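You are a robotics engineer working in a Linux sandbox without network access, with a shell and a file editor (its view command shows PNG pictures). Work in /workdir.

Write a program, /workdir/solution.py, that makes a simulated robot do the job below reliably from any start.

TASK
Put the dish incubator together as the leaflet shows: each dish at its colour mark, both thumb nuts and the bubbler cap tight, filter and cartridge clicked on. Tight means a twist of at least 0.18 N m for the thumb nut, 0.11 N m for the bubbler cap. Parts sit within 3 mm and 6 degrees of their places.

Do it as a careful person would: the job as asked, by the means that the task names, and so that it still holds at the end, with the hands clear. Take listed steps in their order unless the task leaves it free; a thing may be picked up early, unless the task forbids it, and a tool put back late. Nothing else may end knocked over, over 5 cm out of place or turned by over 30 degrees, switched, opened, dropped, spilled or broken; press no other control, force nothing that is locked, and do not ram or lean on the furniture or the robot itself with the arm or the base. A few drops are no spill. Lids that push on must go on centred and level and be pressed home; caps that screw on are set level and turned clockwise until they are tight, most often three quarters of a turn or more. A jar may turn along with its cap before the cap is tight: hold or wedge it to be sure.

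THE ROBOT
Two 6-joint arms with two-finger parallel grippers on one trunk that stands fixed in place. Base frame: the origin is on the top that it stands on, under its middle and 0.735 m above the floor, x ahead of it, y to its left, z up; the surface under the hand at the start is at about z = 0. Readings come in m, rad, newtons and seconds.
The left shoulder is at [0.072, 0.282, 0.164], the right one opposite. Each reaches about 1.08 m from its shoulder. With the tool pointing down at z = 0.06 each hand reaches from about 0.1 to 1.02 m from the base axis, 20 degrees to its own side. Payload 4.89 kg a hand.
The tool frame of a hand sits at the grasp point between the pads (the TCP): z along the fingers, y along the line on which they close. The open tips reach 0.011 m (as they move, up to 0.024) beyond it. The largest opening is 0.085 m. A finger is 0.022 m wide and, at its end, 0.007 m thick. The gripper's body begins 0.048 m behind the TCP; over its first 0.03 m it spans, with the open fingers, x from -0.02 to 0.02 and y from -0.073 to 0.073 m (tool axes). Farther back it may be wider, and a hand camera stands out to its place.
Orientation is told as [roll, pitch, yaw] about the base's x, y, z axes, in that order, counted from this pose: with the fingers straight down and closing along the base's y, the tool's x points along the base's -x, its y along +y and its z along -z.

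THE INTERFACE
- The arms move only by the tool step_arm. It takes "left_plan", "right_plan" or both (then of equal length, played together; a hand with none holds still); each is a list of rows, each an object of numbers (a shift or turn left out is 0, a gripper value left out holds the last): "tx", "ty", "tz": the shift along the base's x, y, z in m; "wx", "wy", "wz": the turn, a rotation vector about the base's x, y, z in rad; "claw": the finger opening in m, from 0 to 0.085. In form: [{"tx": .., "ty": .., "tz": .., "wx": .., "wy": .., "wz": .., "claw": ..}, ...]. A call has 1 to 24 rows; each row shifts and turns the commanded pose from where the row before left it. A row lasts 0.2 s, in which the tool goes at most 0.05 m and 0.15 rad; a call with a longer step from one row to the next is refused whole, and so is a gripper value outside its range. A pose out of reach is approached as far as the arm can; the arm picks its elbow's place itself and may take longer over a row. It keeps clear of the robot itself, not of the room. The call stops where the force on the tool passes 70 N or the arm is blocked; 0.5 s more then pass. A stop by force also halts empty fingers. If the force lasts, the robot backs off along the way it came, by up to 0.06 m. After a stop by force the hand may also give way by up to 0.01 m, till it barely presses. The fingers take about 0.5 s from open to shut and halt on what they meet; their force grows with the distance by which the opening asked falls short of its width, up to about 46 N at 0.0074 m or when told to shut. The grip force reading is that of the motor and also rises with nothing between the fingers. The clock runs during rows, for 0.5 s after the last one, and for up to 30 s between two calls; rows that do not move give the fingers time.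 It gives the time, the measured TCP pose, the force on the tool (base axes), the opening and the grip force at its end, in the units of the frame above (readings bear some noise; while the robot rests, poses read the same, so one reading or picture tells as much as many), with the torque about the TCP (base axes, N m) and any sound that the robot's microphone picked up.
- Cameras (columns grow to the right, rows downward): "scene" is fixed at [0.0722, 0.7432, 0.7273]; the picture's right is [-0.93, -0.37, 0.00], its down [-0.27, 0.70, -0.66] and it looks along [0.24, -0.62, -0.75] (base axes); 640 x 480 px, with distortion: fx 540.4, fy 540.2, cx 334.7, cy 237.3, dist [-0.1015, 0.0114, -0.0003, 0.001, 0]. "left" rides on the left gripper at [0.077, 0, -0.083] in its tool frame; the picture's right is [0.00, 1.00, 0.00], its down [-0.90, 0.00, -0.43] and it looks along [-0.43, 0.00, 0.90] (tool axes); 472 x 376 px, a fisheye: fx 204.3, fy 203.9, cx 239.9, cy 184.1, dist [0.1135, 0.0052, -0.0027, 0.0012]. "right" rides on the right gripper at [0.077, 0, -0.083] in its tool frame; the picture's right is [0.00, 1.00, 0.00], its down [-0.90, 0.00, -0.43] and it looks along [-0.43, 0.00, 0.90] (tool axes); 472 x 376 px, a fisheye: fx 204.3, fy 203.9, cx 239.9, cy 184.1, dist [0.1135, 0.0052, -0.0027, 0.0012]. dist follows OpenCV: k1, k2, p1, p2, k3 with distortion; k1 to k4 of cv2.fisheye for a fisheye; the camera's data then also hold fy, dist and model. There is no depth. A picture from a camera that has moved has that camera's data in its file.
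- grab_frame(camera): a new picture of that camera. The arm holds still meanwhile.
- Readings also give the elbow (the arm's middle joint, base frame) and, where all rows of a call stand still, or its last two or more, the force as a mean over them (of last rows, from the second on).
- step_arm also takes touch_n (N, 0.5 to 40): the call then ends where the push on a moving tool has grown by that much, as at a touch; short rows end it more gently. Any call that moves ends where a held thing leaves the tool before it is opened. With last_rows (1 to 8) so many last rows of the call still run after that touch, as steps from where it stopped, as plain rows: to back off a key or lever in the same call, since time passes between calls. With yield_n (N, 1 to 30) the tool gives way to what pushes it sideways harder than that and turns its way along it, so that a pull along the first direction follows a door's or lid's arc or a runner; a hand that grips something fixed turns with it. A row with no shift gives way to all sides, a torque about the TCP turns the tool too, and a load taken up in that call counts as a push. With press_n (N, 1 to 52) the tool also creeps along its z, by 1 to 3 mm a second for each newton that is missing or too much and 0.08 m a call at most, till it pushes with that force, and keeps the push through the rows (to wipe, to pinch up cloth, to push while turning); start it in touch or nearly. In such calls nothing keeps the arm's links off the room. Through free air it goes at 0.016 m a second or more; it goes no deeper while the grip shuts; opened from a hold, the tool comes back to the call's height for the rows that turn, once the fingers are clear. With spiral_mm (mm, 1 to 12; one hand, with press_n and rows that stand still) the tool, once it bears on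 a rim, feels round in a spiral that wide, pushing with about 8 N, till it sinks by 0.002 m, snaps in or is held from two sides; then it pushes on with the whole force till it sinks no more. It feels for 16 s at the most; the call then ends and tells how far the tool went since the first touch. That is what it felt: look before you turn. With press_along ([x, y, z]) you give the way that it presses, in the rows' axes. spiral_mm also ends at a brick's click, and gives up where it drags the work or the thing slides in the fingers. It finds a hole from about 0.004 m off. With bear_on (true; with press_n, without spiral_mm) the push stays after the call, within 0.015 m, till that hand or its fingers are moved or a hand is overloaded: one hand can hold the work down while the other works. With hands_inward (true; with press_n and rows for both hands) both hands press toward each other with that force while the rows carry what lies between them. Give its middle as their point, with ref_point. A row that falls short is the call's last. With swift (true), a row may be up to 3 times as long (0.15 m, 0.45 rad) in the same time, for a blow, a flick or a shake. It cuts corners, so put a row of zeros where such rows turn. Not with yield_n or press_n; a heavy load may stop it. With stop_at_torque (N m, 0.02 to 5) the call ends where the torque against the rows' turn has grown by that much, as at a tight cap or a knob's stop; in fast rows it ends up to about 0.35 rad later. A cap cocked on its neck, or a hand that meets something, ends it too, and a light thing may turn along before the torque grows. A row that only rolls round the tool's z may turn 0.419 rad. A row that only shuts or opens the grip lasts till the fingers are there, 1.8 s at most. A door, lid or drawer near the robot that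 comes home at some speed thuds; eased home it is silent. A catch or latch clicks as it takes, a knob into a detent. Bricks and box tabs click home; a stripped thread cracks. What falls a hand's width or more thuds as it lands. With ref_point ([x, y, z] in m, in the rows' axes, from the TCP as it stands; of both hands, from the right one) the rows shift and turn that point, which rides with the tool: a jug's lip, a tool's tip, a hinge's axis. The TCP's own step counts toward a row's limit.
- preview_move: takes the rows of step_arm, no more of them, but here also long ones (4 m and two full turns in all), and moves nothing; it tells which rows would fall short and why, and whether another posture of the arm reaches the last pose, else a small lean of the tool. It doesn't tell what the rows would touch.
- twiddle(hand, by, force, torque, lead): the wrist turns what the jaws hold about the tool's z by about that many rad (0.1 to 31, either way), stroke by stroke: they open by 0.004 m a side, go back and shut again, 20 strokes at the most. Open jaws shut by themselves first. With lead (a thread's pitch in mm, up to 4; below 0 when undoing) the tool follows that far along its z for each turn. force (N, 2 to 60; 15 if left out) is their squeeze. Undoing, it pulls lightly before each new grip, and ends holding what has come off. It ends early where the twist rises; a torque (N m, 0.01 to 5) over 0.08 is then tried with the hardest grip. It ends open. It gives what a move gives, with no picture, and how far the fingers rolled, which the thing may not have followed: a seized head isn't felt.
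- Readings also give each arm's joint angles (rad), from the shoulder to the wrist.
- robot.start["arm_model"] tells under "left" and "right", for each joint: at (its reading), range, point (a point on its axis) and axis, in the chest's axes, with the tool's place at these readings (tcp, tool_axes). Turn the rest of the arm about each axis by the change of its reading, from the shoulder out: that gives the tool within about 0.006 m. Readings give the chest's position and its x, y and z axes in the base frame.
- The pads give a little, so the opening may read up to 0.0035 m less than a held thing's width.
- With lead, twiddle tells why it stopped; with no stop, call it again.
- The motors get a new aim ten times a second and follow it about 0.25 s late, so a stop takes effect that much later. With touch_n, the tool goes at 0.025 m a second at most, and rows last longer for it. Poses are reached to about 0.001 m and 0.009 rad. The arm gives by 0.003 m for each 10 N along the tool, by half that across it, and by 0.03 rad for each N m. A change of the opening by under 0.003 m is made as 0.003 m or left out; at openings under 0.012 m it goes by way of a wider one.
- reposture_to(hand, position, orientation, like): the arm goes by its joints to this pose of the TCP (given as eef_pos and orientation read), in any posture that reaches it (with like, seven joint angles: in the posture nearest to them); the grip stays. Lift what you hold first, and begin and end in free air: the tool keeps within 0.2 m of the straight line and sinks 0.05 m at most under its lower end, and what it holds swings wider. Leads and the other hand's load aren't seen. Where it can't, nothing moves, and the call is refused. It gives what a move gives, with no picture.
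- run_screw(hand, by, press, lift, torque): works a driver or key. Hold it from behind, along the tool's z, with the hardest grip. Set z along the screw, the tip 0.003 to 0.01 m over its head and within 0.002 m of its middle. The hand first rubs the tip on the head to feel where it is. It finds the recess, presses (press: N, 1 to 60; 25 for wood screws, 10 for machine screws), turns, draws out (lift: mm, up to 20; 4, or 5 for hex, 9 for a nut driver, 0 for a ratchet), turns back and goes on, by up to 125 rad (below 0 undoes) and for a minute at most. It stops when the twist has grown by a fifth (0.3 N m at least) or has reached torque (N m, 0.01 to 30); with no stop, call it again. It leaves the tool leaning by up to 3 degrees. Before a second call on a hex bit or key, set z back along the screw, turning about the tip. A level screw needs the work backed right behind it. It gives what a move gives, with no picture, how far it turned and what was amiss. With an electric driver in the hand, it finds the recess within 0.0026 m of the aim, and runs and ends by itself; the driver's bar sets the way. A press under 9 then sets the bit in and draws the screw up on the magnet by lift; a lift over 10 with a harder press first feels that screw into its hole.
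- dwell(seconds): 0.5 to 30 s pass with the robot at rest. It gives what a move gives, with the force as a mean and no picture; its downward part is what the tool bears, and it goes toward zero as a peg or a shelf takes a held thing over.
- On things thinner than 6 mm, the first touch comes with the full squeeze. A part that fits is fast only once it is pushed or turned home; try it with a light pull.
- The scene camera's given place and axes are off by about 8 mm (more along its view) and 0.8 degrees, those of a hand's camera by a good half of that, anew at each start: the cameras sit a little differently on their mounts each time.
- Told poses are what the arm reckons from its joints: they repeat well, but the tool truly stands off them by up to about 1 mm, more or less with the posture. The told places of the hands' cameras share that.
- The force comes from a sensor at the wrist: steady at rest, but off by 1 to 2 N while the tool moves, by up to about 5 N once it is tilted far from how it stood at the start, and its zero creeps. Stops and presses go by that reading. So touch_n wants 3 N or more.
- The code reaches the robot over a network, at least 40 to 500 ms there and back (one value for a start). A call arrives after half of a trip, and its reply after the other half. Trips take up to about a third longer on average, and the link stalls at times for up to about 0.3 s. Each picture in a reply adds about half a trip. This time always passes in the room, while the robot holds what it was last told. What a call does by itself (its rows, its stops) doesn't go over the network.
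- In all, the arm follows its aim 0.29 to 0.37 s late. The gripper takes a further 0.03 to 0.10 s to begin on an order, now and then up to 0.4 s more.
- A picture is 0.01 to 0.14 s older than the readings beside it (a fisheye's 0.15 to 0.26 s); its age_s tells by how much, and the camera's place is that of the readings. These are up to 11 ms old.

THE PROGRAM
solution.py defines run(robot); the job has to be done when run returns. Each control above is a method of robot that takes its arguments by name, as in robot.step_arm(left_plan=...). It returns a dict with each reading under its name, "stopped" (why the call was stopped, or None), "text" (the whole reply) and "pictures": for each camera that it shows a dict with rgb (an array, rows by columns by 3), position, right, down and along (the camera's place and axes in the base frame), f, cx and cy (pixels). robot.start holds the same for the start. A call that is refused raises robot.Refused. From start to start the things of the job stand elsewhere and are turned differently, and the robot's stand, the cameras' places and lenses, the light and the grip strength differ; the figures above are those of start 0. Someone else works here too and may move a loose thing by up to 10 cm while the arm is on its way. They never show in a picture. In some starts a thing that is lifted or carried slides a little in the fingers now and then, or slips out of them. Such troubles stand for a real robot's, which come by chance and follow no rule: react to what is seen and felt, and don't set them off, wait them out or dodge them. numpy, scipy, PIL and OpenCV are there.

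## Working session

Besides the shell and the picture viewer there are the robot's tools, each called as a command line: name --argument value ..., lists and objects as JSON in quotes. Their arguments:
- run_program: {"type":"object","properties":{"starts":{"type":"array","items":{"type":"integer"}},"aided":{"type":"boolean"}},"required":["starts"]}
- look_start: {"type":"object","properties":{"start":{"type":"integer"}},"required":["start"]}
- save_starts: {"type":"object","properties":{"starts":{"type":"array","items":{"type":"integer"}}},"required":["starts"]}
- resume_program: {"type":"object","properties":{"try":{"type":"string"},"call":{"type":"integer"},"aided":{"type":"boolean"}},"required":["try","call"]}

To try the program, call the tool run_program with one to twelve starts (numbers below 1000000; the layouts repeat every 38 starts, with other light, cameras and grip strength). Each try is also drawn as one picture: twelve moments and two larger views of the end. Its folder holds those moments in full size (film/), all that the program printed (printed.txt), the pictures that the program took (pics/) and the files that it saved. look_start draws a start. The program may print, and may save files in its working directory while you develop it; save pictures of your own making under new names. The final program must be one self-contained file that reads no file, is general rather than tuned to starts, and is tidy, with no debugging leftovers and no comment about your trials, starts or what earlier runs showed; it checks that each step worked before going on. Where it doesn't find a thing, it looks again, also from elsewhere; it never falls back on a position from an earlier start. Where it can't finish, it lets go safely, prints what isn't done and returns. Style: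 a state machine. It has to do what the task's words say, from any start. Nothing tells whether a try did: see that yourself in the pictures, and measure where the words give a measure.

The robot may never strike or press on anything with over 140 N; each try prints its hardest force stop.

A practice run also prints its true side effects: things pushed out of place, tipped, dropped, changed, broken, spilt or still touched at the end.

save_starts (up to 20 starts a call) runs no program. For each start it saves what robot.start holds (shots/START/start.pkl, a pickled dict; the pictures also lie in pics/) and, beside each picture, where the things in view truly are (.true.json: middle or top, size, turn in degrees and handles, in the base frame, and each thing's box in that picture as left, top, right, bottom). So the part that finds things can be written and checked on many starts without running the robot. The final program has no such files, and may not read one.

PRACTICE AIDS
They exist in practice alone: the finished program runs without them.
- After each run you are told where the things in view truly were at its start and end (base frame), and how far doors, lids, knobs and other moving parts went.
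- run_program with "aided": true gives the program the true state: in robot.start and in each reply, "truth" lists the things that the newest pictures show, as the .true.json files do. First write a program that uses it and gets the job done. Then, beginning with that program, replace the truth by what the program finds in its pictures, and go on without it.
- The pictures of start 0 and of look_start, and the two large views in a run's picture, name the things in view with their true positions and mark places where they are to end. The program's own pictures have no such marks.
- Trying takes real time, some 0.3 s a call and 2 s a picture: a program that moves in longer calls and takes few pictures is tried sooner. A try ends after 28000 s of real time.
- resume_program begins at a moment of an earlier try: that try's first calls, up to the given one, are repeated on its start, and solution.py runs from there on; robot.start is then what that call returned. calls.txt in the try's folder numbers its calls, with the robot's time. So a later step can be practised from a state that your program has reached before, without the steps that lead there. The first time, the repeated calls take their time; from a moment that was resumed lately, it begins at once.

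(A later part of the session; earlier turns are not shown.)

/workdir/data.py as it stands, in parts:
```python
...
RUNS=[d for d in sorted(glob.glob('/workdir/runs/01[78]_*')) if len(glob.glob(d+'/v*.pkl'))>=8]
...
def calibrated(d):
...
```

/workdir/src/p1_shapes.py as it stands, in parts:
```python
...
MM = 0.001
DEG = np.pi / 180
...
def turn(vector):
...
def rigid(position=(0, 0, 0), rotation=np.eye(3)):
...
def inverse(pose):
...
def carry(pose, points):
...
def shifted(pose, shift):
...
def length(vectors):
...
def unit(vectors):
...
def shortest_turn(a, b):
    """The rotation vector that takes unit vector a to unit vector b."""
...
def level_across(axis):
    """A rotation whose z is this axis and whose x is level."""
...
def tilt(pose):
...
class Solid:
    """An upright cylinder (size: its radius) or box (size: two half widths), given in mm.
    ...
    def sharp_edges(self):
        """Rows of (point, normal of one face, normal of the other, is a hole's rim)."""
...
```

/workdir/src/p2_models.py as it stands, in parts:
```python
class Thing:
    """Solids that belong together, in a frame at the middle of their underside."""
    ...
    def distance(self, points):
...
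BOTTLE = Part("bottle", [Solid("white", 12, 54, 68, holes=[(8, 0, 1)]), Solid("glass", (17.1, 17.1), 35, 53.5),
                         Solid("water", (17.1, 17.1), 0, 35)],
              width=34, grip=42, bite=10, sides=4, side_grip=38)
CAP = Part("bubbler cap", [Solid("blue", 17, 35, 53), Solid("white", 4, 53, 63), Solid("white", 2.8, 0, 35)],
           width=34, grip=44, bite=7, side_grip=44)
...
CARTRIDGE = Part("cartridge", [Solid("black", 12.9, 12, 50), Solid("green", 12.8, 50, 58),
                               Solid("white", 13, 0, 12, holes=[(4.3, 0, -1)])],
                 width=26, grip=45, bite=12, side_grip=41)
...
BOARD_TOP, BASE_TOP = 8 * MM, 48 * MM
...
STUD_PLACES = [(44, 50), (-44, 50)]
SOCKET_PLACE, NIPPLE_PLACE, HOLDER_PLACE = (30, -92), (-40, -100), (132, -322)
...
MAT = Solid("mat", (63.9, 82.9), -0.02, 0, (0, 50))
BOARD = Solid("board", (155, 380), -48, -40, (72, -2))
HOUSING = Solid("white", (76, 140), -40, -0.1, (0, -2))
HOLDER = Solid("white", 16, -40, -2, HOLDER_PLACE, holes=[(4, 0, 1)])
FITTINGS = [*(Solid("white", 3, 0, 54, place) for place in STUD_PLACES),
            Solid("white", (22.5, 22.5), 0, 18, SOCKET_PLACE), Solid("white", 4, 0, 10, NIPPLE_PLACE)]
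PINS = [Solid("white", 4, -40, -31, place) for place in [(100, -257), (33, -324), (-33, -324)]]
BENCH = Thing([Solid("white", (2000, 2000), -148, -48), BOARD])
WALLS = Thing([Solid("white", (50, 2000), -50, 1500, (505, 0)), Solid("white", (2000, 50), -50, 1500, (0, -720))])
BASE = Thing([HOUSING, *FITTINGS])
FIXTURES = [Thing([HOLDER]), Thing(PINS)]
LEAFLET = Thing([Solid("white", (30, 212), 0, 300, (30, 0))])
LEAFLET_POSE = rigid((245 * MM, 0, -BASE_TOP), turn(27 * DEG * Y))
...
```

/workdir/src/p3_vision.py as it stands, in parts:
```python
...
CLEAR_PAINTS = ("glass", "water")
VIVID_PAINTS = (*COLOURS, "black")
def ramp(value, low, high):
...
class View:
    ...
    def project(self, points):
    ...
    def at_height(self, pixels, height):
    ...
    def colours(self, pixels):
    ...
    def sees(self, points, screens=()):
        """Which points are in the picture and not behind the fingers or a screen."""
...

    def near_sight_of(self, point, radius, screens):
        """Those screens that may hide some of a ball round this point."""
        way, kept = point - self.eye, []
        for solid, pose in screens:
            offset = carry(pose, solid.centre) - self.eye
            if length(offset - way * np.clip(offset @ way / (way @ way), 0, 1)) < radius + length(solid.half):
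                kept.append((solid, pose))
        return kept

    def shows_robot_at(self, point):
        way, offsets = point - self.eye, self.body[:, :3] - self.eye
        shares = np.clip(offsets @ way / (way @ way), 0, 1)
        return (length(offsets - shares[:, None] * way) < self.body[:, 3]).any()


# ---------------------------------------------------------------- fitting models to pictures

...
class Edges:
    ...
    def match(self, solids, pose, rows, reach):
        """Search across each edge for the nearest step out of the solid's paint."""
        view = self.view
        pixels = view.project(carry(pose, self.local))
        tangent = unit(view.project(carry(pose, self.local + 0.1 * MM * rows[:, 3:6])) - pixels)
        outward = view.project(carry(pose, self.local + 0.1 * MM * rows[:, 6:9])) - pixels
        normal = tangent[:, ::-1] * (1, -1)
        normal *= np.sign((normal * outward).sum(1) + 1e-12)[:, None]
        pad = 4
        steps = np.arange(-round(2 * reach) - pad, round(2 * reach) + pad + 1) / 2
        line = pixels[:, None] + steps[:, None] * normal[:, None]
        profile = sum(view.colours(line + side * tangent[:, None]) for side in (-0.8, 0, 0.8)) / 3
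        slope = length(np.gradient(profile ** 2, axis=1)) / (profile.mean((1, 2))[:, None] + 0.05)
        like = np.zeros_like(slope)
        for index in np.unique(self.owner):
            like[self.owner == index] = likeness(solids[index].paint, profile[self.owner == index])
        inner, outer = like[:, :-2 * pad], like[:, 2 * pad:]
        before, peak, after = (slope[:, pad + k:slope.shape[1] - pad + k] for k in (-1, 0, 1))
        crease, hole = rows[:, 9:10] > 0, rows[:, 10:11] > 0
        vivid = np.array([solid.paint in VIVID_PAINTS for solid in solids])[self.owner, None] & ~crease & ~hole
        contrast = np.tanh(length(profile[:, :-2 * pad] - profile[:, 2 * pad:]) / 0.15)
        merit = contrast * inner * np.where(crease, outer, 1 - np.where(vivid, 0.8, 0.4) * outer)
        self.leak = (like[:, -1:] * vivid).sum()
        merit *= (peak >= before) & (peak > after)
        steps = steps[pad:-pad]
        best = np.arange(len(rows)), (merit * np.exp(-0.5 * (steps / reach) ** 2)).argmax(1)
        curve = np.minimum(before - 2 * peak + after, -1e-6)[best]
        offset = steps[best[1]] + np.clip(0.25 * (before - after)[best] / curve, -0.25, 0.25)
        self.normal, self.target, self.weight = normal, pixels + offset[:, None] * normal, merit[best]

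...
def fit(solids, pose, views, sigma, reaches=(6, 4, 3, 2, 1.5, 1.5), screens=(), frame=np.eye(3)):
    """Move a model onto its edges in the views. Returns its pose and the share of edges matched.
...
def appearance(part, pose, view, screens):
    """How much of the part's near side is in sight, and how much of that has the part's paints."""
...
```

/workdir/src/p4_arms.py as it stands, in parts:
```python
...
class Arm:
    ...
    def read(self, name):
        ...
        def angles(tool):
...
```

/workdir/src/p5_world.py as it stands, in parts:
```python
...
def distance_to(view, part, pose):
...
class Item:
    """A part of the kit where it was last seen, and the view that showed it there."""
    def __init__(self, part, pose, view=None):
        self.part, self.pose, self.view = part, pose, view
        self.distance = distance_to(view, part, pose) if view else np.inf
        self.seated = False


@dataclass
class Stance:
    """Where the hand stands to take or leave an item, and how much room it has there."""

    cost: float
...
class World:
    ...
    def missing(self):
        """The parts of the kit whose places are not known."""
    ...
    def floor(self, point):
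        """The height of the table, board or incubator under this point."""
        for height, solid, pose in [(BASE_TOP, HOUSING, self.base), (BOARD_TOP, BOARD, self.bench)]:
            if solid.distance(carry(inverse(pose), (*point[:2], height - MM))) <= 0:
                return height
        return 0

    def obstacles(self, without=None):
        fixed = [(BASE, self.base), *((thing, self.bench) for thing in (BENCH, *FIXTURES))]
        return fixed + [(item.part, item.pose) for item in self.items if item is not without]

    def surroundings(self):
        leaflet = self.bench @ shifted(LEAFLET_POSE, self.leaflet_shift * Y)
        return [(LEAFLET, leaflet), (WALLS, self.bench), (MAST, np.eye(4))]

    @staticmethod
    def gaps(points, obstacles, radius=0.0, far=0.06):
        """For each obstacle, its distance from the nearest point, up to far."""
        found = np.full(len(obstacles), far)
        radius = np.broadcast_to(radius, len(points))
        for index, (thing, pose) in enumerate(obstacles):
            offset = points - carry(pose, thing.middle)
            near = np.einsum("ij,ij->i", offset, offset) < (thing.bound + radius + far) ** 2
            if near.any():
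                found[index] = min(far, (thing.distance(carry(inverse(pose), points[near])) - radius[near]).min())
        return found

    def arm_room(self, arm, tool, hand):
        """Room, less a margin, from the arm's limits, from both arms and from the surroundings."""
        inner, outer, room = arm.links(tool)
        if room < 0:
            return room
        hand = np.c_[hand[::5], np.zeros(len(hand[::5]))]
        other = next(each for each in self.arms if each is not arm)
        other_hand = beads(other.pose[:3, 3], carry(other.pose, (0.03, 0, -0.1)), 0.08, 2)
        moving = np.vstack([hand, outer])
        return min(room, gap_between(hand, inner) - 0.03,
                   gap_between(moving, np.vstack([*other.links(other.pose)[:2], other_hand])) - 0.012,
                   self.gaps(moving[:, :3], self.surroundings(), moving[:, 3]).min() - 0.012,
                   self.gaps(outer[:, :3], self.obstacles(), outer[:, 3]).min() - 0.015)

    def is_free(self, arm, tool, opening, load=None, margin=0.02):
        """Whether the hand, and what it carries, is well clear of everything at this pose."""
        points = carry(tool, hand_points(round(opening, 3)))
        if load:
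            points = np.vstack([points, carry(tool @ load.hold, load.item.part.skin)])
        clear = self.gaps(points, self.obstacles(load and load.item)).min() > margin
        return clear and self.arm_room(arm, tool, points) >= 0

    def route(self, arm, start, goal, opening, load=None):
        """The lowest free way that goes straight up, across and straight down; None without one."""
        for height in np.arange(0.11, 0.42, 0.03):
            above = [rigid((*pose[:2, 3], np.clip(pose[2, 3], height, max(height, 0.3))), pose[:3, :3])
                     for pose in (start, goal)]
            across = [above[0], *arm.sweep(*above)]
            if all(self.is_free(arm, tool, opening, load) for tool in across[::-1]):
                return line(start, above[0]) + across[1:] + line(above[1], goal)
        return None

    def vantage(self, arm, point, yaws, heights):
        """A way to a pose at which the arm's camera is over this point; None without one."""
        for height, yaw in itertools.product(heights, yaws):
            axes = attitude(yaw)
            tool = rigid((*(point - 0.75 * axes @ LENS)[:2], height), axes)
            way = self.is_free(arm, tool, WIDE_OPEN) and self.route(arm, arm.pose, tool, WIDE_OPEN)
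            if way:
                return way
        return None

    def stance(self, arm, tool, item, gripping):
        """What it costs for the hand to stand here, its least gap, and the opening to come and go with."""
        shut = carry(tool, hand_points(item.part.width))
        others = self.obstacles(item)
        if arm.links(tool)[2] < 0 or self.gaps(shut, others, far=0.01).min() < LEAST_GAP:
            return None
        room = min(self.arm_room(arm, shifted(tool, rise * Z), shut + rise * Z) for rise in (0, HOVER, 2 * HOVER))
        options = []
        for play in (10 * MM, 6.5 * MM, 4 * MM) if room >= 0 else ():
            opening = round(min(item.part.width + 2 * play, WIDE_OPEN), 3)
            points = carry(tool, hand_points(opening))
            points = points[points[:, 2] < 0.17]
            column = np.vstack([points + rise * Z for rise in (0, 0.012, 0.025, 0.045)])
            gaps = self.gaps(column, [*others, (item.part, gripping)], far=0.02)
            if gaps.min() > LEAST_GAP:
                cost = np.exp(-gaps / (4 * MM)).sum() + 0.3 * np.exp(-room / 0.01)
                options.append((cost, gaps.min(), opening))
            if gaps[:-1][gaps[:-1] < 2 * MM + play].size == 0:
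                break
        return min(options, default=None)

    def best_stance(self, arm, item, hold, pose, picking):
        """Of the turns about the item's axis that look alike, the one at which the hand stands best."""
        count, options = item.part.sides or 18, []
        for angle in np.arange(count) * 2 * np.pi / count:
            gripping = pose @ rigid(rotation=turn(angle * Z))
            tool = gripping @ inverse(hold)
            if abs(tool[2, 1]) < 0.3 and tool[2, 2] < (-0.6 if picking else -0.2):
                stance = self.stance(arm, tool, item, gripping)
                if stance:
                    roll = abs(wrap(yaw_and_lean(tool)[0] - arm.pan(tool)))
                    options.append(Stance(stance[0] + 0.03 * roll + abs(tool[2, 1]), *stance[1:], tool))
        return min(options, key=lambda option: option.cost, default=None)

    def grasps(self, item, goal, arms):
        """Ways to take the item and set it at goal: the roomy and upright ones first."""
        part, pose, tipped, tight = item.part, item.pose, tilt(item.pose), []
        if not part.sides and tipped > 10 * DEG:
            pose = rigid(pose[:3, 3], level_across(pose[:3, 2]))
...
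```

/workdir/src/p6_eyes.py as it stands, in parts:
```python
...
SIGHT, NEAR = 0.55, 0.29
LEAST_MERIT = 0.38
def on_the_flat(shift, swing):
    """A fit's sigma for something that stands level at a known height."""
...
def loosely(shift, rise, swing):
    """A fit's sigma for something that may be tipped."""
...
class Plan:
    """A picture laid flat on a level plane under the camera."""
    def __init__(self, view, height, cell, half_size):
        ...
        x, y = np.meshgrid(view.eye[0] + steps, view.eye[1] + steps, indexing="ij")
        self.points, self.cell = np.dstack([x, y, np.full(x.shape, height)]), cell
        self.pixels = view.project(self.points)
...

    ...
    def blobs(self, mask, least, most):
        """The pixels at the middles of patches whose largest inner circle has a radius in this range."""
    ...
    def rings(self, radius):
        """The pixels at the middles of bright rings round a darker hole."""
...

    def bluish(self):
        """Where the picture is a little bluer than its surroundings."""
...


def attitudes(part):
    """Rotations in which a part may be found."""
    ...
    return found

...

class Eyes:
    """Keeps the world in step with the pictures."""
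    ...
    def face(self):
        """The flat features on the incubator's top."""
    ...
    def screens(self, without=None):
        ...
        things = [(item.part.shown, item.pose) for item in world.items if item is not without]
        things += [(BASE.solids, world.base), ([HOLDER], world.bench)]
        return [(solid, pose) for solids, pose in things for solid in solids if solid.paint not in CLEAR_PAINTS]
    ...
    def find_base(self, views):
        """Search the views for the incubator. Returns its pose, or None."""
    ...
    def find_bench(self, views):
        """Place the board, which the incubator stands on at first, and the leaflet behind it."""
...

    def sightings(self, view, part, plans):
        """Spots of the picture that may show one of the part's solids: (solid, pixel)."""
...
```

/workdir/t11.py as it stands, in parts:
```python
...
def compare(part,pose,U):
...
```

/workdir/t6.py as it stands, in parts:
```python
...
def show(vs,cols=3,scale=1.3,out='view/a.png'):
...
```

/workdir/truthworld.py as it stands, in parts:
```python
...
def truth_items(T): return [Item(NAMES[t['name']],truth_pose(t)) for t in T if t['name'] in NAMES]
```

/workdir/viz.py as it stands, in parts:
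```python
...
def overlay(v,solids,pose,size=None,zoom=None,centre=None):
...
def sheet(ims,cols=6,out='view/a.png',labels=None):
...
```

View /workdir/view/a.png

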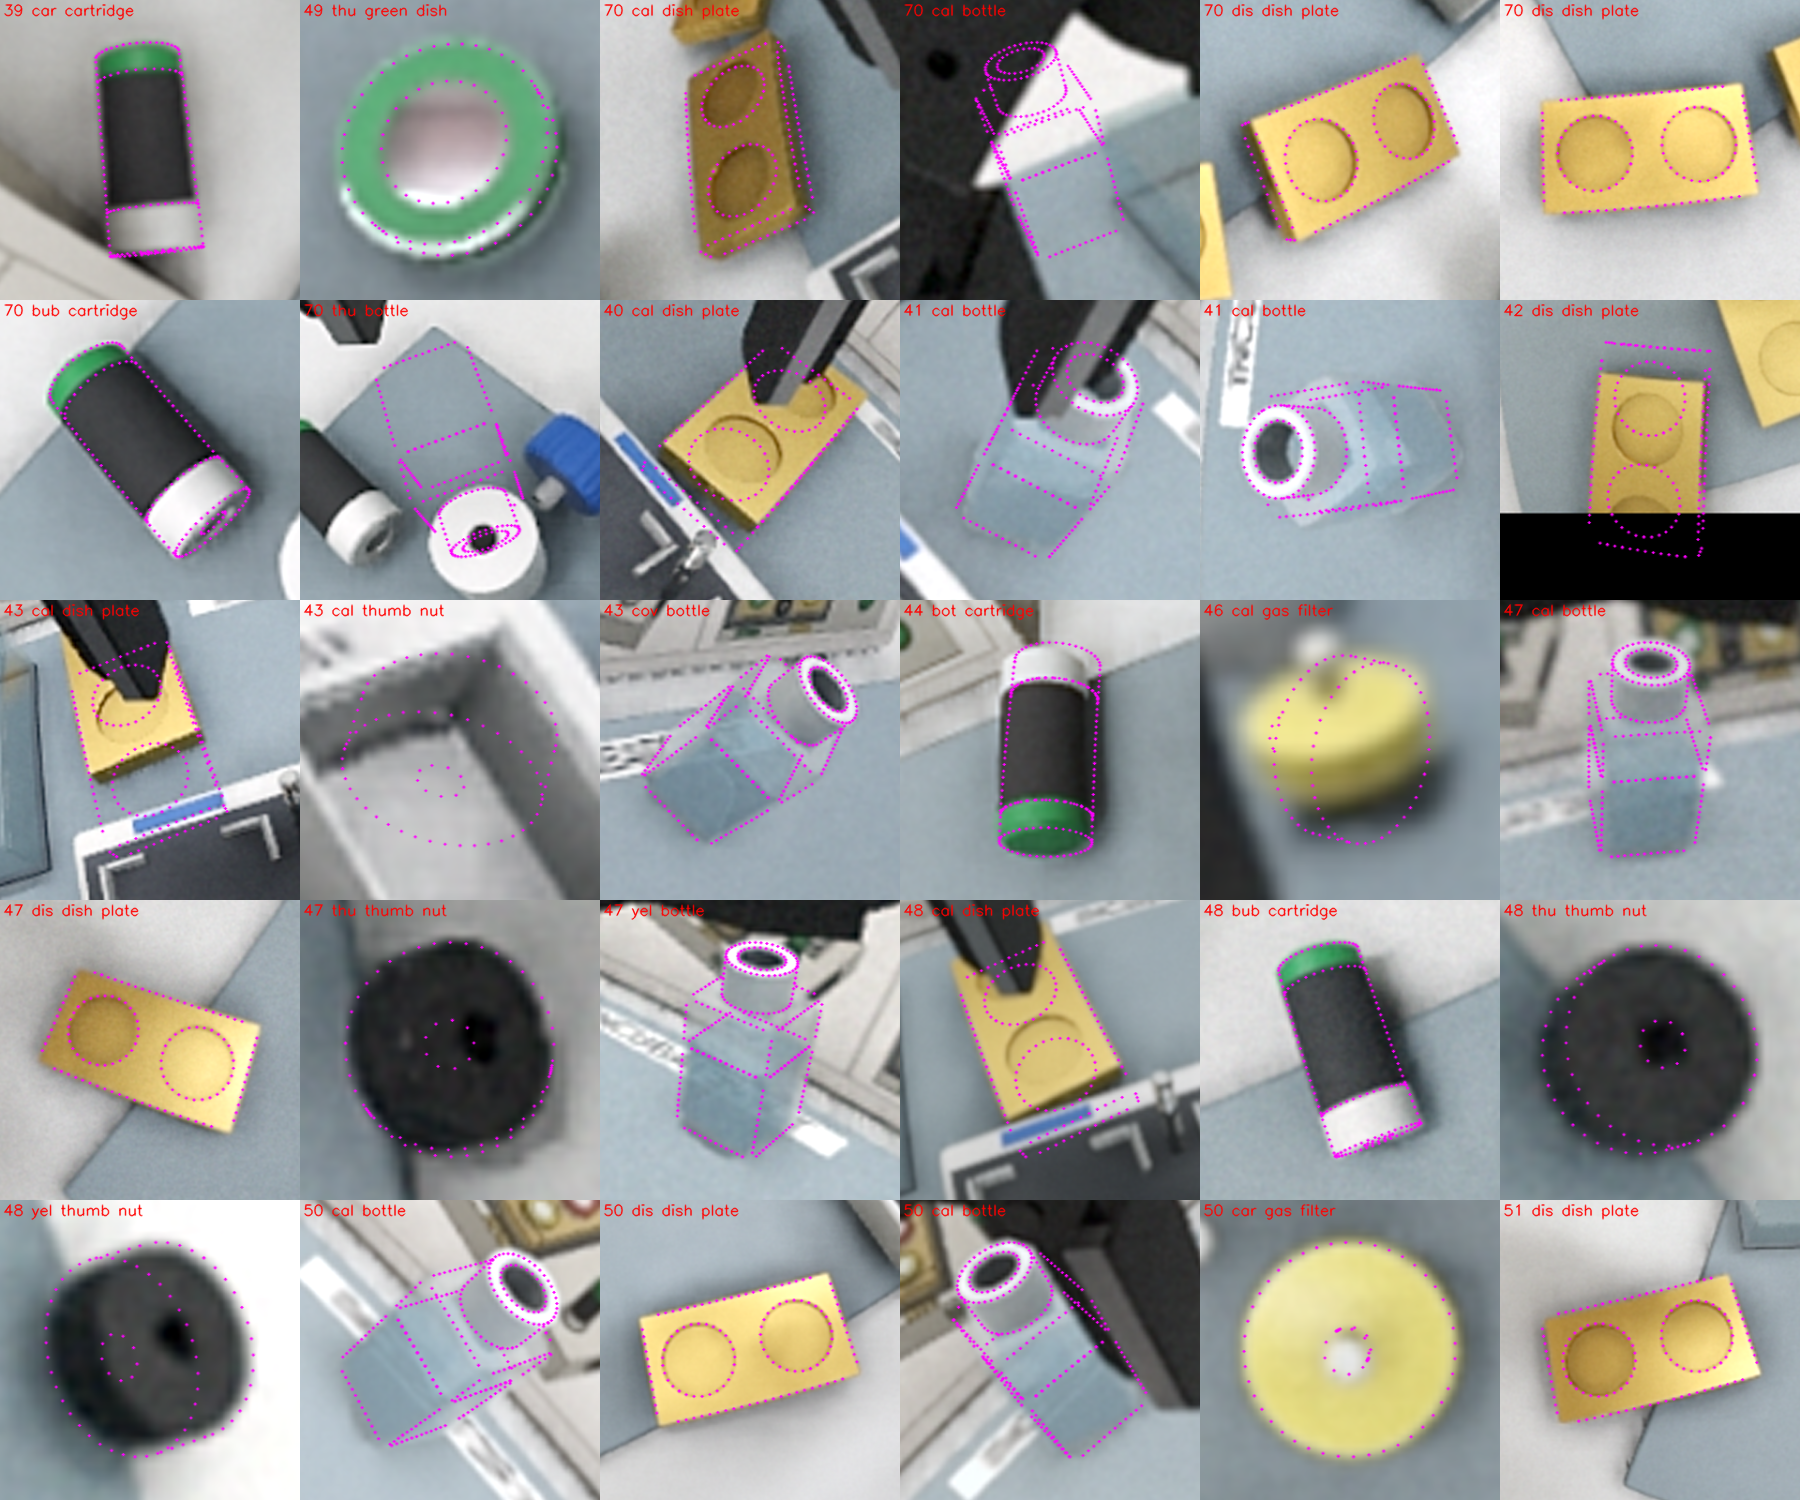

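```bash
cd /workdir && python3 - <<'E'
p='src/p6_eyes.py'; s=open(p).read()
s=s[:s.index("    def sightings(self, view")]
s+='''    @staticmethod
    def sightings(part, low, high):
        """Spots of two plans that may show one of the part's solids, and how it would be tipped."""
        tips = (0, 90 * DEG) if part.side_grip else (0,)
        if part is BOTTLE:
            neck, _, water = part.shown
            yield from ((neck, pixel, tips[:1]) for pixel in high.rings(10 * MM))
            yield from ((water, pixel, tips[1:]) for pixel in low.blobs(low.bluish(), 9 * MM, 35 * MM))
        for solid in part.shown[:2 if part is CARTRIDGE else 1]:
            least = solid.half.min() if part.side_grip else solid.half[0]
            if solid.paint in VIVID_PAINTS:
                pixels = low.blobs(low.painted(solid.paint), 0.6 * least, 1.3 * solid.half[0] + 10 * MM)
                yield from ((solid, pixel, tips) for pixel in pixels)

    def explained(self, view, paint, pixel):
        """Whether a spot of this paint belongs to the robot, the leaflet or something known."""
        world = self.world
        point = view.at_height(pixel[None], 10 * MM)
        alike = (paint, "mat") if paint in VIVID_PAINTS else (*CLEAR_PAINTS, "white")
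        things = [(item.part.solids, item.pose) for item in world.items] + [(self.face(), world.base)]
        screens = [(solid, pose) for solids, pose in things for solid in solids if solid.paint in alike]
        screens += [(thing.solids[0], pose) for thing, pose in world.surroundings()]
        screens += [(SOCKET, world.base)] if paint == "black" else []
        return length(point[0] - view.eye) > SIGHT or view.shows_robot_at(point[0]) or not view.sees(point, screens)[0]

    def guesses(self, view, part, solid, pixel, tips):
        """Poses at which the part, resting on something, shows this solid at this pixel."""
        for rotation in attitudes(part, tips):
            rise = (rotation @ solid.centre)[2] - (part.skin @ rotation[2]).min()
            for floor in (BASE_TOP, BOARD_TOP, 0):
                point = view.at_height(pixel, floor + rise)
                if self.world.floor(point) >= floor:
                    yield rigid(point - rotation @ solid.centre, rotation)
                    if floor < BASE_TOP:
                        break

    def laid_level(self, part, pose):
        """The nearest pose in which the part stands or lies level on what is under it."""
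        axis, key = pose[:3, 2], part.shown[0].centre
        if part.side_grip and tilt(pose) > 45 * DEG:
            rotation = level_across(unit(axis * (1, 1, 0)))
        else:
            rotation = turn(shortest_turn(axis, Z)) @ pose[:3, :3]
        level = rigid(carry(pose, key) - rotation @ key, rotation)
        return shifted(level, (self.world.floor(carry(pose, key)) - carry(level, part.skin)[:, 2].min()) * Z)

    def in_the_holder(self, part, pose):
        """Whether the part would lie where the holder is."""
        depth = -HOLDER.distance(carry(inverse(self.world.bench) @ pose, part.skin)).min()
        return depth > 7 * MM and (part is not CAP or tilt(pose) > 20 * DEG)

    @staticmethod
    def judge(part, pose, views, screens, sigma, reaches=(4, 3, 2, 1.5)):
        """Fit the part. Returns its pose and a merit that counts both its edges and its paints."""
        pose, quality = fit(part.shown, pose, views, sigma, reaches, screens)
        seen, painted = appearance(part, pose, views[-1], screens)
        return pose, quality * ramp(painted, 0.2, 0.7) * ramp(seen, 0.3, 0.6)

    def measure(self, part, pose, views, screens):
        """Fit the part at rest on the level, or tipped where near views clearly say so."""
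        options = []
        if distance_to(views[-1], part, pose) < NEAR:
            swing = 25 * DEG if part.side_grip else 8 * DEG
            pose, merit = self.judge(part, pose, views, screens, loosely(5 * MM, 3 * MM * len(views), swing))
            options.append((pose, merit - 0.1 / len(views)))
        level = self.laid_level(part, pose)
        options.append(self.judge(part, level, views, screens, on_the_flat(5 * MM, 15 * DEG)))
        return max(options, key=lambda option: option[1])

    def identify(self, part, guesses, views, screens):
        """The best of these guesses, fitted, and its merit. Standing is likelier than lying."""
        screens = [screen for screen in screens if any(view.may_hide(screen, part, guesses[0]) for view in views)]
        rough = [self.judge(part, guess, views, screens, on_the_flat(5 * MM, 8 * DEG), (4,))
                 for guess in guesses if not self.in_the_holder(part, guess)]
        rough = sorted((pair for pair in rough if pair[1] > LEAST_MERIT / 4), key=lambda pair: -pair[1])
        standing, lying = ([pose for pose, _ in rough if (tilt(pose) > 20 * DEG) == flag] for flag in (False, True))
        fine = [self.measure(part, pose, views, screens) for pose in standing[:3] + lying[:3]]
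        return max(fine, key=lambda pair: pair[1] - 0.06 * tilt(pair[0]), default=(guesses[0], 0.0))

    def search(self, views, leads=()):
        """Add to the world those missing parts that the views show. leads are items just given up."""
        world, found = self.world, []
        for view in views if world.missing() else ():
            plans = [Plan(view, height, 1.5 * MM, min(0.42, 1.5 * view.eye[2])) for height in (0.025, 0.075)]
            trials = [(item.part, item.part.shown[0].paint, view.project(item.key), [item.pose]) for item in leads]
            trials += [(part, solid.paint, pixel, list(self.guesses(view, part, solid, pixel, tips)))
                       for part in dict.fromkeys(world.missing())
                       for solid, pixel, tips in self.sightings(part, *plans)
                       if not self.explained(view, solid.paint, pixel)]
            found += [(*self.identify(part, guesses, [view], self.screens()), part, view, paint, pixel)
                      for part, paint, pixel, guesses in trials]
        for pose, merit, part, view, paint, pixel in sorted(found, key=lambda each: -each[1]):
            if merit > LEAST_MERIT and part in world.missing() and not self.explained(view, paint, pixel):
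                world.items.append(Item(part, pose, view))
        return found

    def follow_base(self, view):
        """Fit the incubator anew where the view shows it well; what is on it moves along."""
        world = self.world
        screens = [screen for screen in self.screens() if screen[0] is not HOUSING]
        outline = carry(world.base, MAT.sharp_edges()[:, :3])
        if length(view.eye - world.base[:3, 3]) > NEAR or view.sees(outline, screens).mean() < 0.4:
            return
        solids = [*self.face(), HOUSING]
        pose, quality = fit(solids, world.base, [view], on_the_flat(2 * MM, DEG), screens=screens)
        if quality < 0.25:
            elsewhere = self.find_base([view])
            if elsewhere is None:
                return
            pose, quality = fit(solids, elsewhere, [view], on_the_flat(5 * MM, 2 * DEG))
        if quality > 0.35:
            for item in world.items:
                if item.seated:
                    item.pose = pose @ inverse(world.base) @ item.pose
            world.base = pose

    def observe(self, view, held=None):
        """Check the loose items that this view shows from near, and look for those that are missing."""
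        world, doubted = self.world, {}
        self.follow_base(view)
        for item in world.items:
            part, screens = item.part, self.screens(item)
            if item.seated or item is held or distance_to(view, part, item.pose) > NEAR:
                continue
            screens = [screen for screen in screens if view.may_hide(screen, part, item.pose)]
            seen, painted = appearance(part, item.pose, view, screens)
            pose, merit = self.judge(part, item.pose, [view], screens, on_the_flat(5 * MM, 10 * DEG))
            unsure = merit < LEAST_MERIT or item.distance > NEAR or length((pose - item.pose)[:3, 3]) > 3 * MM
            if (seen > 0.85 and unsure) or (seen > 0.6 and merit < LEAST_MERIT / 3):
                doubted[item] = painted > 0.4 and merit > LEAST_MERIT / 2
        world.items = [item for item in world.items if item not in doubted]
        self.search([view], doubted)
        for item, likely in doubted.items():
            paint, pixel = item.part.shown[0].paint, view.project(item.key)
            if likely and item.part in world.missing() and not self.explained(view, paint, pixel):
                world.items.append(item)

    def refine(self, item, view):
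        """Fit an item to a new view together with the one that it was found in. Returns the merit."""
        part, views = item.part, [item.view, view][item.view is view or item.distance > NEAR:]
        tips = np.array([0, 45, 90] if part.side_grip else [0]) * DEG
        guesses = [rigid(item.key - rotation @ part.shown[0].centre, rotation) for rotation in attitudes(part, tips)]
        pose, merit = self.identify(part, [item.pose, *guesses], views, self.screens(item))
        if merit > LEAST_MERIT:
            item.pose = pose
        return merit
'''
old=s[s.index("def attitudes(part):"):s.index("class Eyes:")]
new='''def attitudes(part, tips):
    """Rotations in which a part may be found, tipped by these angles."""
    for tip in tips:
        yaws = range(0, 360, 20) if tip else range(0, 360 // part.sides, 15) if part.sides else [0]
        yield from (turn(yaw * DEG * Z) @ turn(tip * X) for yaw in yaws)


'''
s=s.replace(old,new)
open(p,'w').write(s)

p='src/p3_vision.py'; s=open(p).read()
old=s[s.index("    def near_sight_of("):s.index("    def shows_robot_at")]
new='''    def off_sight_line(self, points, target):
        """How far points are from the line between the eye and target."""
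        way, offsets = target - self.eye, points - self.eye
        return length(offsets - np.clip(offsets @ way / (way @ way), 0, 1)[..., None] * way)

    def may_hide(self, screen, part, pose):
        solid, place = screen
        gap = self.off_sight_line(carry(place, solid.centre), carry(pose, part.middle))
        return gap < 1.5 * part.bound + length(solid.half)

'''
s=s.replace(old,new)
old=s[s.index("        way, offsets = point - self.eye, self.body"):s.index("# ---------------------------------------------------------------- fitting")]
s=s.replace(old,'''        return (self.off_sight_line(self.body[:, :3], point) < self.body[:, 3]).any()


''')
s=s.replace('''        contrast = np.tanh(length(profile[:, :-2 * pad] - profile[:, 2 * pad:]) / 0.15)
''','''        contrast = np.tanh(length(profile[:, :-2 * pad] - profile[:, 2 * pad:]) / (0.07 + 0.12 * level))
''')
s=s.replace('''        slope = length(np.gradient(profile ** 2, axis=1)) / (profile.mean((1, 2))[:, None] + 0.05)
''','''        slope, level = length(np.gradient(profile ** 2, axis=1)), profile.mean((1, 2))[:, None]
''')
s=s.replace("-1e-6)[best]","-1e-9)[best]")
open(p,'w').write(s)

p='src/p2_models.py'; s=open(p).read()
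s=s.replace('''FITTINGS = [*(Solid("white", 3, 0, 54, place) for place in STUD_PLACES),
            Solid("white", (22.5, 22.5), 0, 18, SOCKET_PLACE), Solid("white", 4, 0, 10, NIPPLE_PLACE)]
''','''SOCKET = Solid("white", (22.5, 22.5), 0, 18, SOCKET_PLACE)
STUDS = [Solid("white", 3, 0, 54, place) for place in STUD_PLACES]
''').replace("BASE = Thing([HOUSING, *FITTINGS])",'BASE = Thing([HOUSING, SOCKET, *STUDS, Solid("white", 4, 0, 10, NIPPLE_PLACE)])')
open(p,'w').write(s)

p='src/p5_world.py'; s=open(p).read()
s=s.replace('''        self.seated = False
''','''        self.seated = False

    @property
    def key(self):
        """The middle of the solid that it is known by."""
        return carry(self.pose, self.part.shown[0].centre)
''')
s=s.replace("(*point[:2], height - MM))) <= 0:","(*point[:2], height - MM))) <= 6 * MM:")
open(p,'w').write(s)
E
python3 t11.py | cut -c1-150 | grep -v bench;  python3 t14.py | cut -c1-250 | sed 's/ [a-z]*:[0-9.]*s+[0-9]-[0-9]\(\[[0-9.]*\]\)\?//g'
```

```text
    BAD bottle 0.43 [ 1.4 -0.9 -0.  -3.6]
    BAD bubbler cap 0.69 [25.6 -0.  -0.   0. ]
    BAD bottle 0.44 [255.3  24.  -90.  -12.4]
    BAD bottle 0.48 [ 0.4 -0.   0.  -3.8]
    BAD dish plate 0.64 [ 4.4 -6.5 -9.   0.9]
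    BAD cartridge 0.46 [ 4.5 -0.2 -0.   0. ]
    BAD bottle 0.45 [ 1.2 -0.   0.   4.1]
    BAD thumb nut 0.74 [ 4.4  9.5 46.   0. ]
    BAD dish plate 0.61 [ 5.5 -6.5 -7.   0.5]
    BAD bottle 0.48 [ 1.9 -0.   0.  13.4]
    BAD cartridge 0.46 [ 0.5 -0.2  0.   0. ]
    BAD thumb nut 0.41 [0.7 0.  0.  0. ]
    BAD dish plate 0.65 [ 4.9 -6.5 -6.   1.2]
    BAD bottle 0.56 [ 0.6 -0.   0.   9.7]
    BAD cartridge cartridge 0.22 [ 2.  -1.1  4.8  0. ]
39 missing []
49 missing []
    BAD cal dish plate 0.30 [  1.3   1.5 -11.    6.6]
    BAD dish plate dish plate 0.22 [ 0.8 -3.1  1.3 -0.2]
    BAD thumb nut bottle 0.21 [291.8   7.1   0.   -7.1]
70 missing []
38 missing []
40 missing []
41 missing []
42 missing []
    BAD cal bottle 0.31 [369.  -16.9  90.  -35.1]
43 missing []
    BAD bottle cartridge 0.28 [ 2.7 -0.2 -0.   0. ]
44 missing ['thumb nut']
    BAD cal gas filter 0.38 [ 6.2 -1.1 90.   0. ]
46 missing ['red dish', 'thumb nut', 'cartridge']
    BAD dish plate dish plate 0.22 [ 0.3 -2.2 -4.6  0.5]
    BAD thumb nut thumb nut 0.21 [  1.7  -3.9 -28.5   0. ]
47 missing []
    BAD bubbler cap cartridge 0.21 [ 2.5 -5.5 -2.6  0. ]
48 missing []
    BAD dish plate dish plate 0.22 [ 0.9 -2.8  2.1 -0.3]
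    BAD cartridge bottle 0.42 [ 20.1 -16.9  90.    6.7]
50 missing []
51 missing []
```

```bash
cd /workdir && python3 - <<'E'
p='src/p6_eyes.py'; s=open(p).read()
old=s[s.index("    def bluish(self):"):s.index("def attitudes(")]
new='''    def bluish(self, bench):
        """Where the picture is a little bluer than its surroundings and than the board."""
        tint = np.clip(400 * (self.colours[..., 2] - self.colours[..., 0]) + 100, 0, 255).astype(np.uint8)
        around = cv2.medianBlur(tint, 2 * round(0.06 / self.cell) + 1).astype(int)
        below = self.view.at_height(self.pixels, BOARD_TOP)
        on_board = self.inside & (BOARD.distance(carry(inverse(bench), below)) < 8 * MM)
        if on_board.any():
            around[on_board] = np.maximum(around[on_board], np.percentile(tint[on_board], 75))
        return (cv2.blur(tint, (3, 3)) - around > 10) & self.painted("water")


'''
s=s.replace(old,new)
s=s.replace("self.points, self.cell = np.dstack([x, y, np.full(x.shape, height)]), cell","self.view, self.cell, self.points = view, cell, np.dstack([x, y, np.full(x.shape, height)])")
s=s.replace('''    @staticmethod
    def sightings(part, low, high):''','''    def sightings(self, part, low, high):''').replace("low.bluish()","low.bluish(self.world.bench)")
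open(p,'w').write(s)
E
cat > t15.py <<'E'
from t11 import *
ims=[]
for d in RUNS:
    VS,U,w,e=calibrated(d); half=[v for v in VS if v.label=='half']; e.find_bench(half+VS[:2])
    w.items=[i for i in truth_items(U) if i.part is not BOTTLE]; keep=list(w.items); out=d[-2:]
    for i in keep:
        if tilt(i.pose)>1: w.items.remove(i)
    w.items=keep=[i for i in keep if tilt(i.pose)<1]; w.missing=lambda:[BOTTLE] 
    b=[t for t in U if 'bottle' in t['name']]; c=np.array(b[0]['centre']) if b else np.zeros(3)
    for v in VS:
        if v.label=='rest': continue
        w.items=list(keep); f=e.search([v]); vis=v.sees(c+np.array([[0,0,.034],[0,0,0]]),e.screens(w.items[-1])).all() and length(v.eye-c)<0.45
        tr=[m for p,m,*_ in f if compare(BOTTLE,p,U)[0]<8 and abs(compare(BOTTLE,p,U)[2])<20]; fa=[(m,p) for p,m,*_ in f if compare(BOTTLE,p,U)[0]>=8]
        if vis: out+=' %s(%d):%d'%(v.label[:3],length(v.eye-c)*100,100*max(tr,default=0))
        for m,p in fa:
            if m>0.3: ims.append((m,overlay(v,BOTTLE.shown,p),'%s %s %.2f'%(d[-2:],v.label[:3],m)))
    print(out)
ims.sort(key=lambda x:-x[0]); print(len(ims)); sheet([b[1] for b in ims[:18]],6,labels=[b[2] for b in ims])
E
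python3 t15.py
```

```text
39 hal(37):52 cal(21):20 cal(21):57 cal(20):33 cov(26):58 dis(37):46 bot(17):44 hal(44):56 cal(22):55 cal(23):56 cal(22):0
49 bot(21):31 car(23):22 thu(37):28
70
38 hal(36):52 cal(22):18 cov(23):32 bot(17):50 cal(23):0 cal(23):50 cal(22):40
40 cal(30):0 cal(29):0 cal(30):0 cal(29):0 car(22):55 thu(33):0 yel(30):0
41 hal(38):52 cal(22):0 cov(25):59 bot(18):52 hal(44):50 cal(23):19 cal(23):0 cal(22):19 yel(36):0
42 bot(17):46 hal(35):47 cal(31):44 cal(30):41 bub(26):33 car(23):23 thu(33):29 yel(24):50
43 hal(43):45 cal(27):0 cal(28):0 cov(33):41 dis(23):34 bot(18):50 hal(41):37
44 bot(18):43
46 bot(17):49
47 hal(44):48 cal(28):0 cal(29):0 cal(28):0 cov(27):0 bot(18):43 hal(39):42 yel(33):0
48 hal(43):48 cal(24):23 cal(26):47 cal(25):53 cov(35):43 bot(18):40 hal(37):55 cal(24):31 cal(24):52 yel(28):48
50 hal(42):48 cal(28):0 cal(28):0 cal(27):0 bot(18):42 hal(44):45
51 hal(39):56 cal(23):52 cal(24):54 cal(22):0 bot(18):51 hal(42):54 cal(23):50 cal(23):53 cal(22):35
53
```

View /workdir/view/a.png

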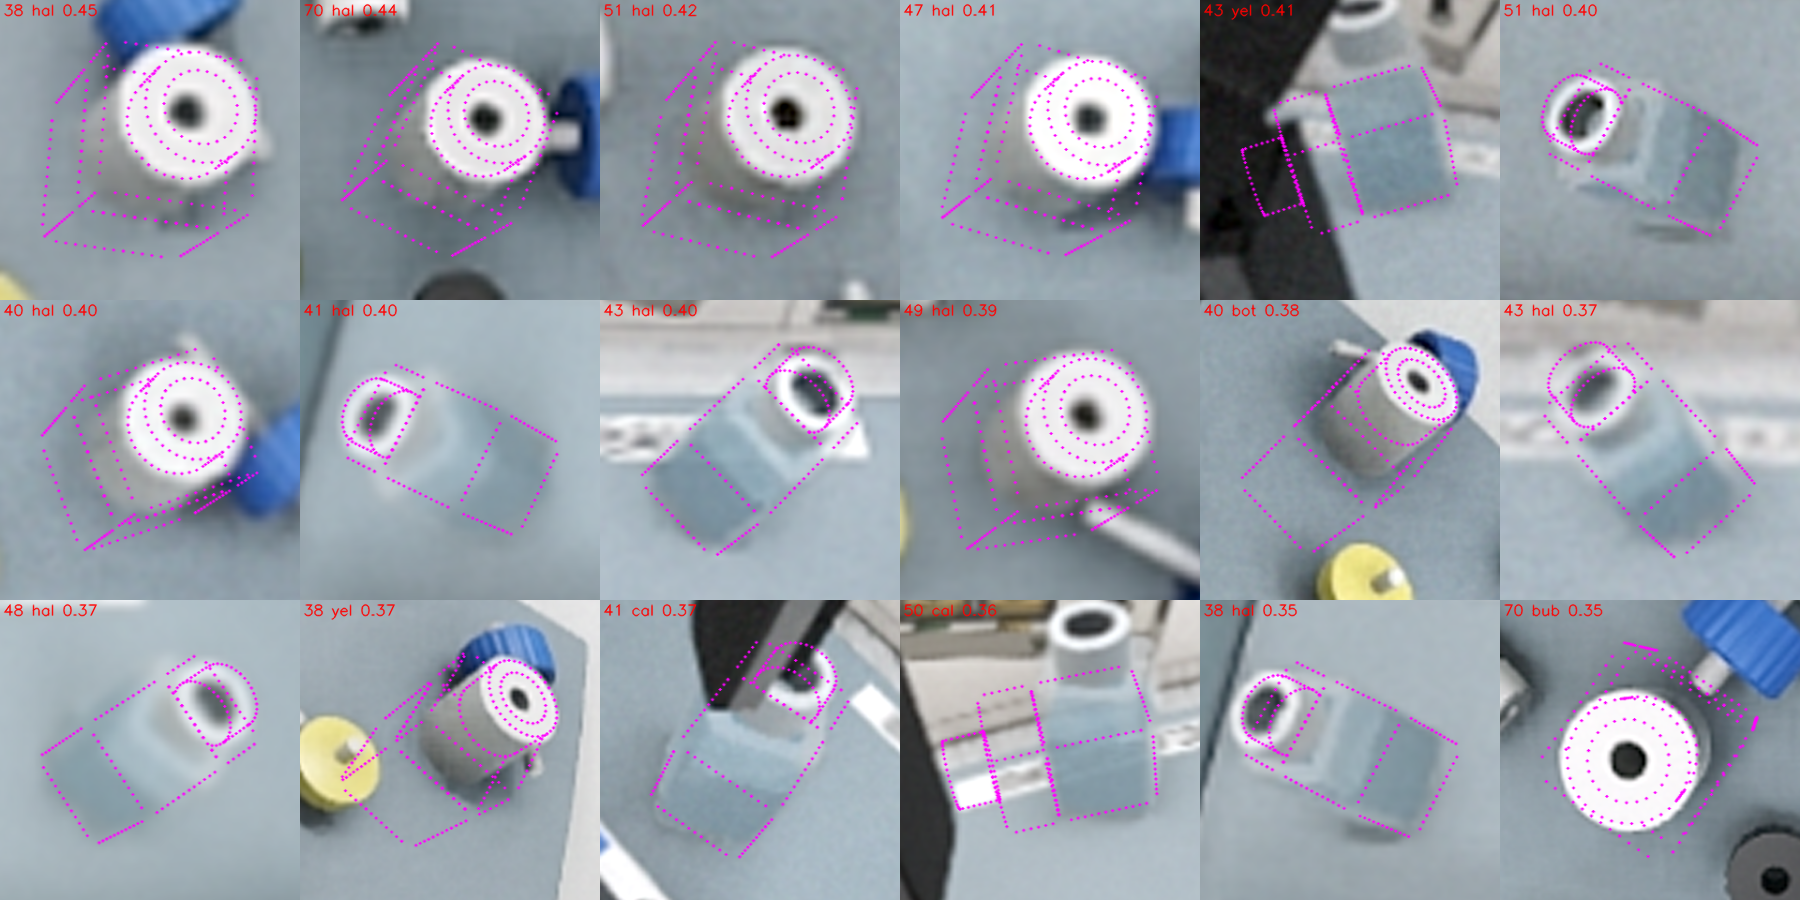

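```bash
cd /workdir && python3 - <<'E'
p='src/p6_eyes.py'; s=open(p).read()
old=s[s.index("        point = view.at_height(pixel[None], 10 * MM)"):s.index("    def guesses(self")]
new='''        low, high = (view.at_height(pixel[None], height) for height in (0.01, 0.085))
        if length(low[0] - view.eye) > SIGHT or view.shows_robot_at(low[0]):
            return True
        alike = (paint, "mat") if paint in VIVID_PAINTS else (*CLEAR_PAINTS, "white")
        things = [(item.part.solids, item.pose) for item in world.items]
        things += [(self.face(), world.base), ([HOLDER], world.bench)]
        screens = [(solid, pose) for solids, pose in things for solid in solids if solid.paint in alike]
        screens += [(SOCKET, world.base)] if paint == "black" else []
        tall = [(thing.solids[0], pose) for thing, pose in world.surroundings()]
        return not (view.sees(low, screens) & view.sees(high, tall))[0]

'''
s=s.replace(old,new)
s=s.replace("things += [(BASE.solids, world.base), ([HOLDER], world.bench)]","things += [(BASE.solids, world.base), ([HOLDER], world.bench), (LEAFLET.solids, world.leaflet)]")
s=s.replace("        return pose, quality * ramp(painted","        return pose, quality / (0.75 if part is BOTTLE else 1) * ramp(painted")
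open(p,'w').write(s)
p='src/p5_world.py'; s=open(p).read()
s=s.replace('''    def surroundings(self):
        leaflet = self.bench @ shifted(LEAFLET_POSE, self.leaflet_shift * Y)
        return [(LEAFLET, leaflet),''','''    @property
    def leaflet(self):
        return self.bench @ shifted(LEAFLET_POSE, self.leaflet_shift * Y)

    def surroundings(self):
        return [(LEAFLET, self.leaflet),''')
open(p,'w').write(s)
E
python3 t15.py;
```

```text
39 hal(37):69 cal(21):26 cal(21):77 cal(20):48 cov(26):78 dis(37):61 bot(17):58 hal(44):75 cal(22):73 cal(23):74 cal(22):0
49 bot(21):41 car(23):30 thu(37):38
70
38 hal(36):69 cal(22):24 cov(23):47 bot(17):67 cal(23):0 cal(23):67 cal(22):56
40 cal(30):66 cal(29):65 bot(18):63 hal(37):61 cal(30):69 cal(29):67 car(22):73 thu(33):0 yel(30):56
41 hal(38):69 cal(22):0 cov(25):79 bot(18):70 hal(44):67 cal(23):25 cal(23):0 cal(22):26 yel(36):0
42 bot(17):61 hal(35):63 cal(31):59 cal(30):55 bub(26):45 car(23):35 thu(33):39 yel(24):66
43 hal(43):60 cal(27):0 cal(28):47 cov(33):54 dis(23):49 bot(18):66 hal(41):50
44 bot(18):58
46 bot(17):66
47 hal(44):64 cal(28):53 cal(29):63 cal(28):67 cov(27):0 bot(18):57 hal(39):57 yel(33):56
48 hal(43):64 cal(24):30 cal(26):63 cal(25):71 cov(35):57 bot(18):54 hal(37):74 cal(24):45 cal(24):69 yel(28):64
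50 hal(42):64 cal(28):48 cal(28):69 cal(27):0 bot(18):57 hal(44):61
51 hal(39):75 cal(23):70 cal(24):72 cal(22):0 bot(18):69 hal(42):72 cal(23):67 cal(23):71 cal(22):46
92
```

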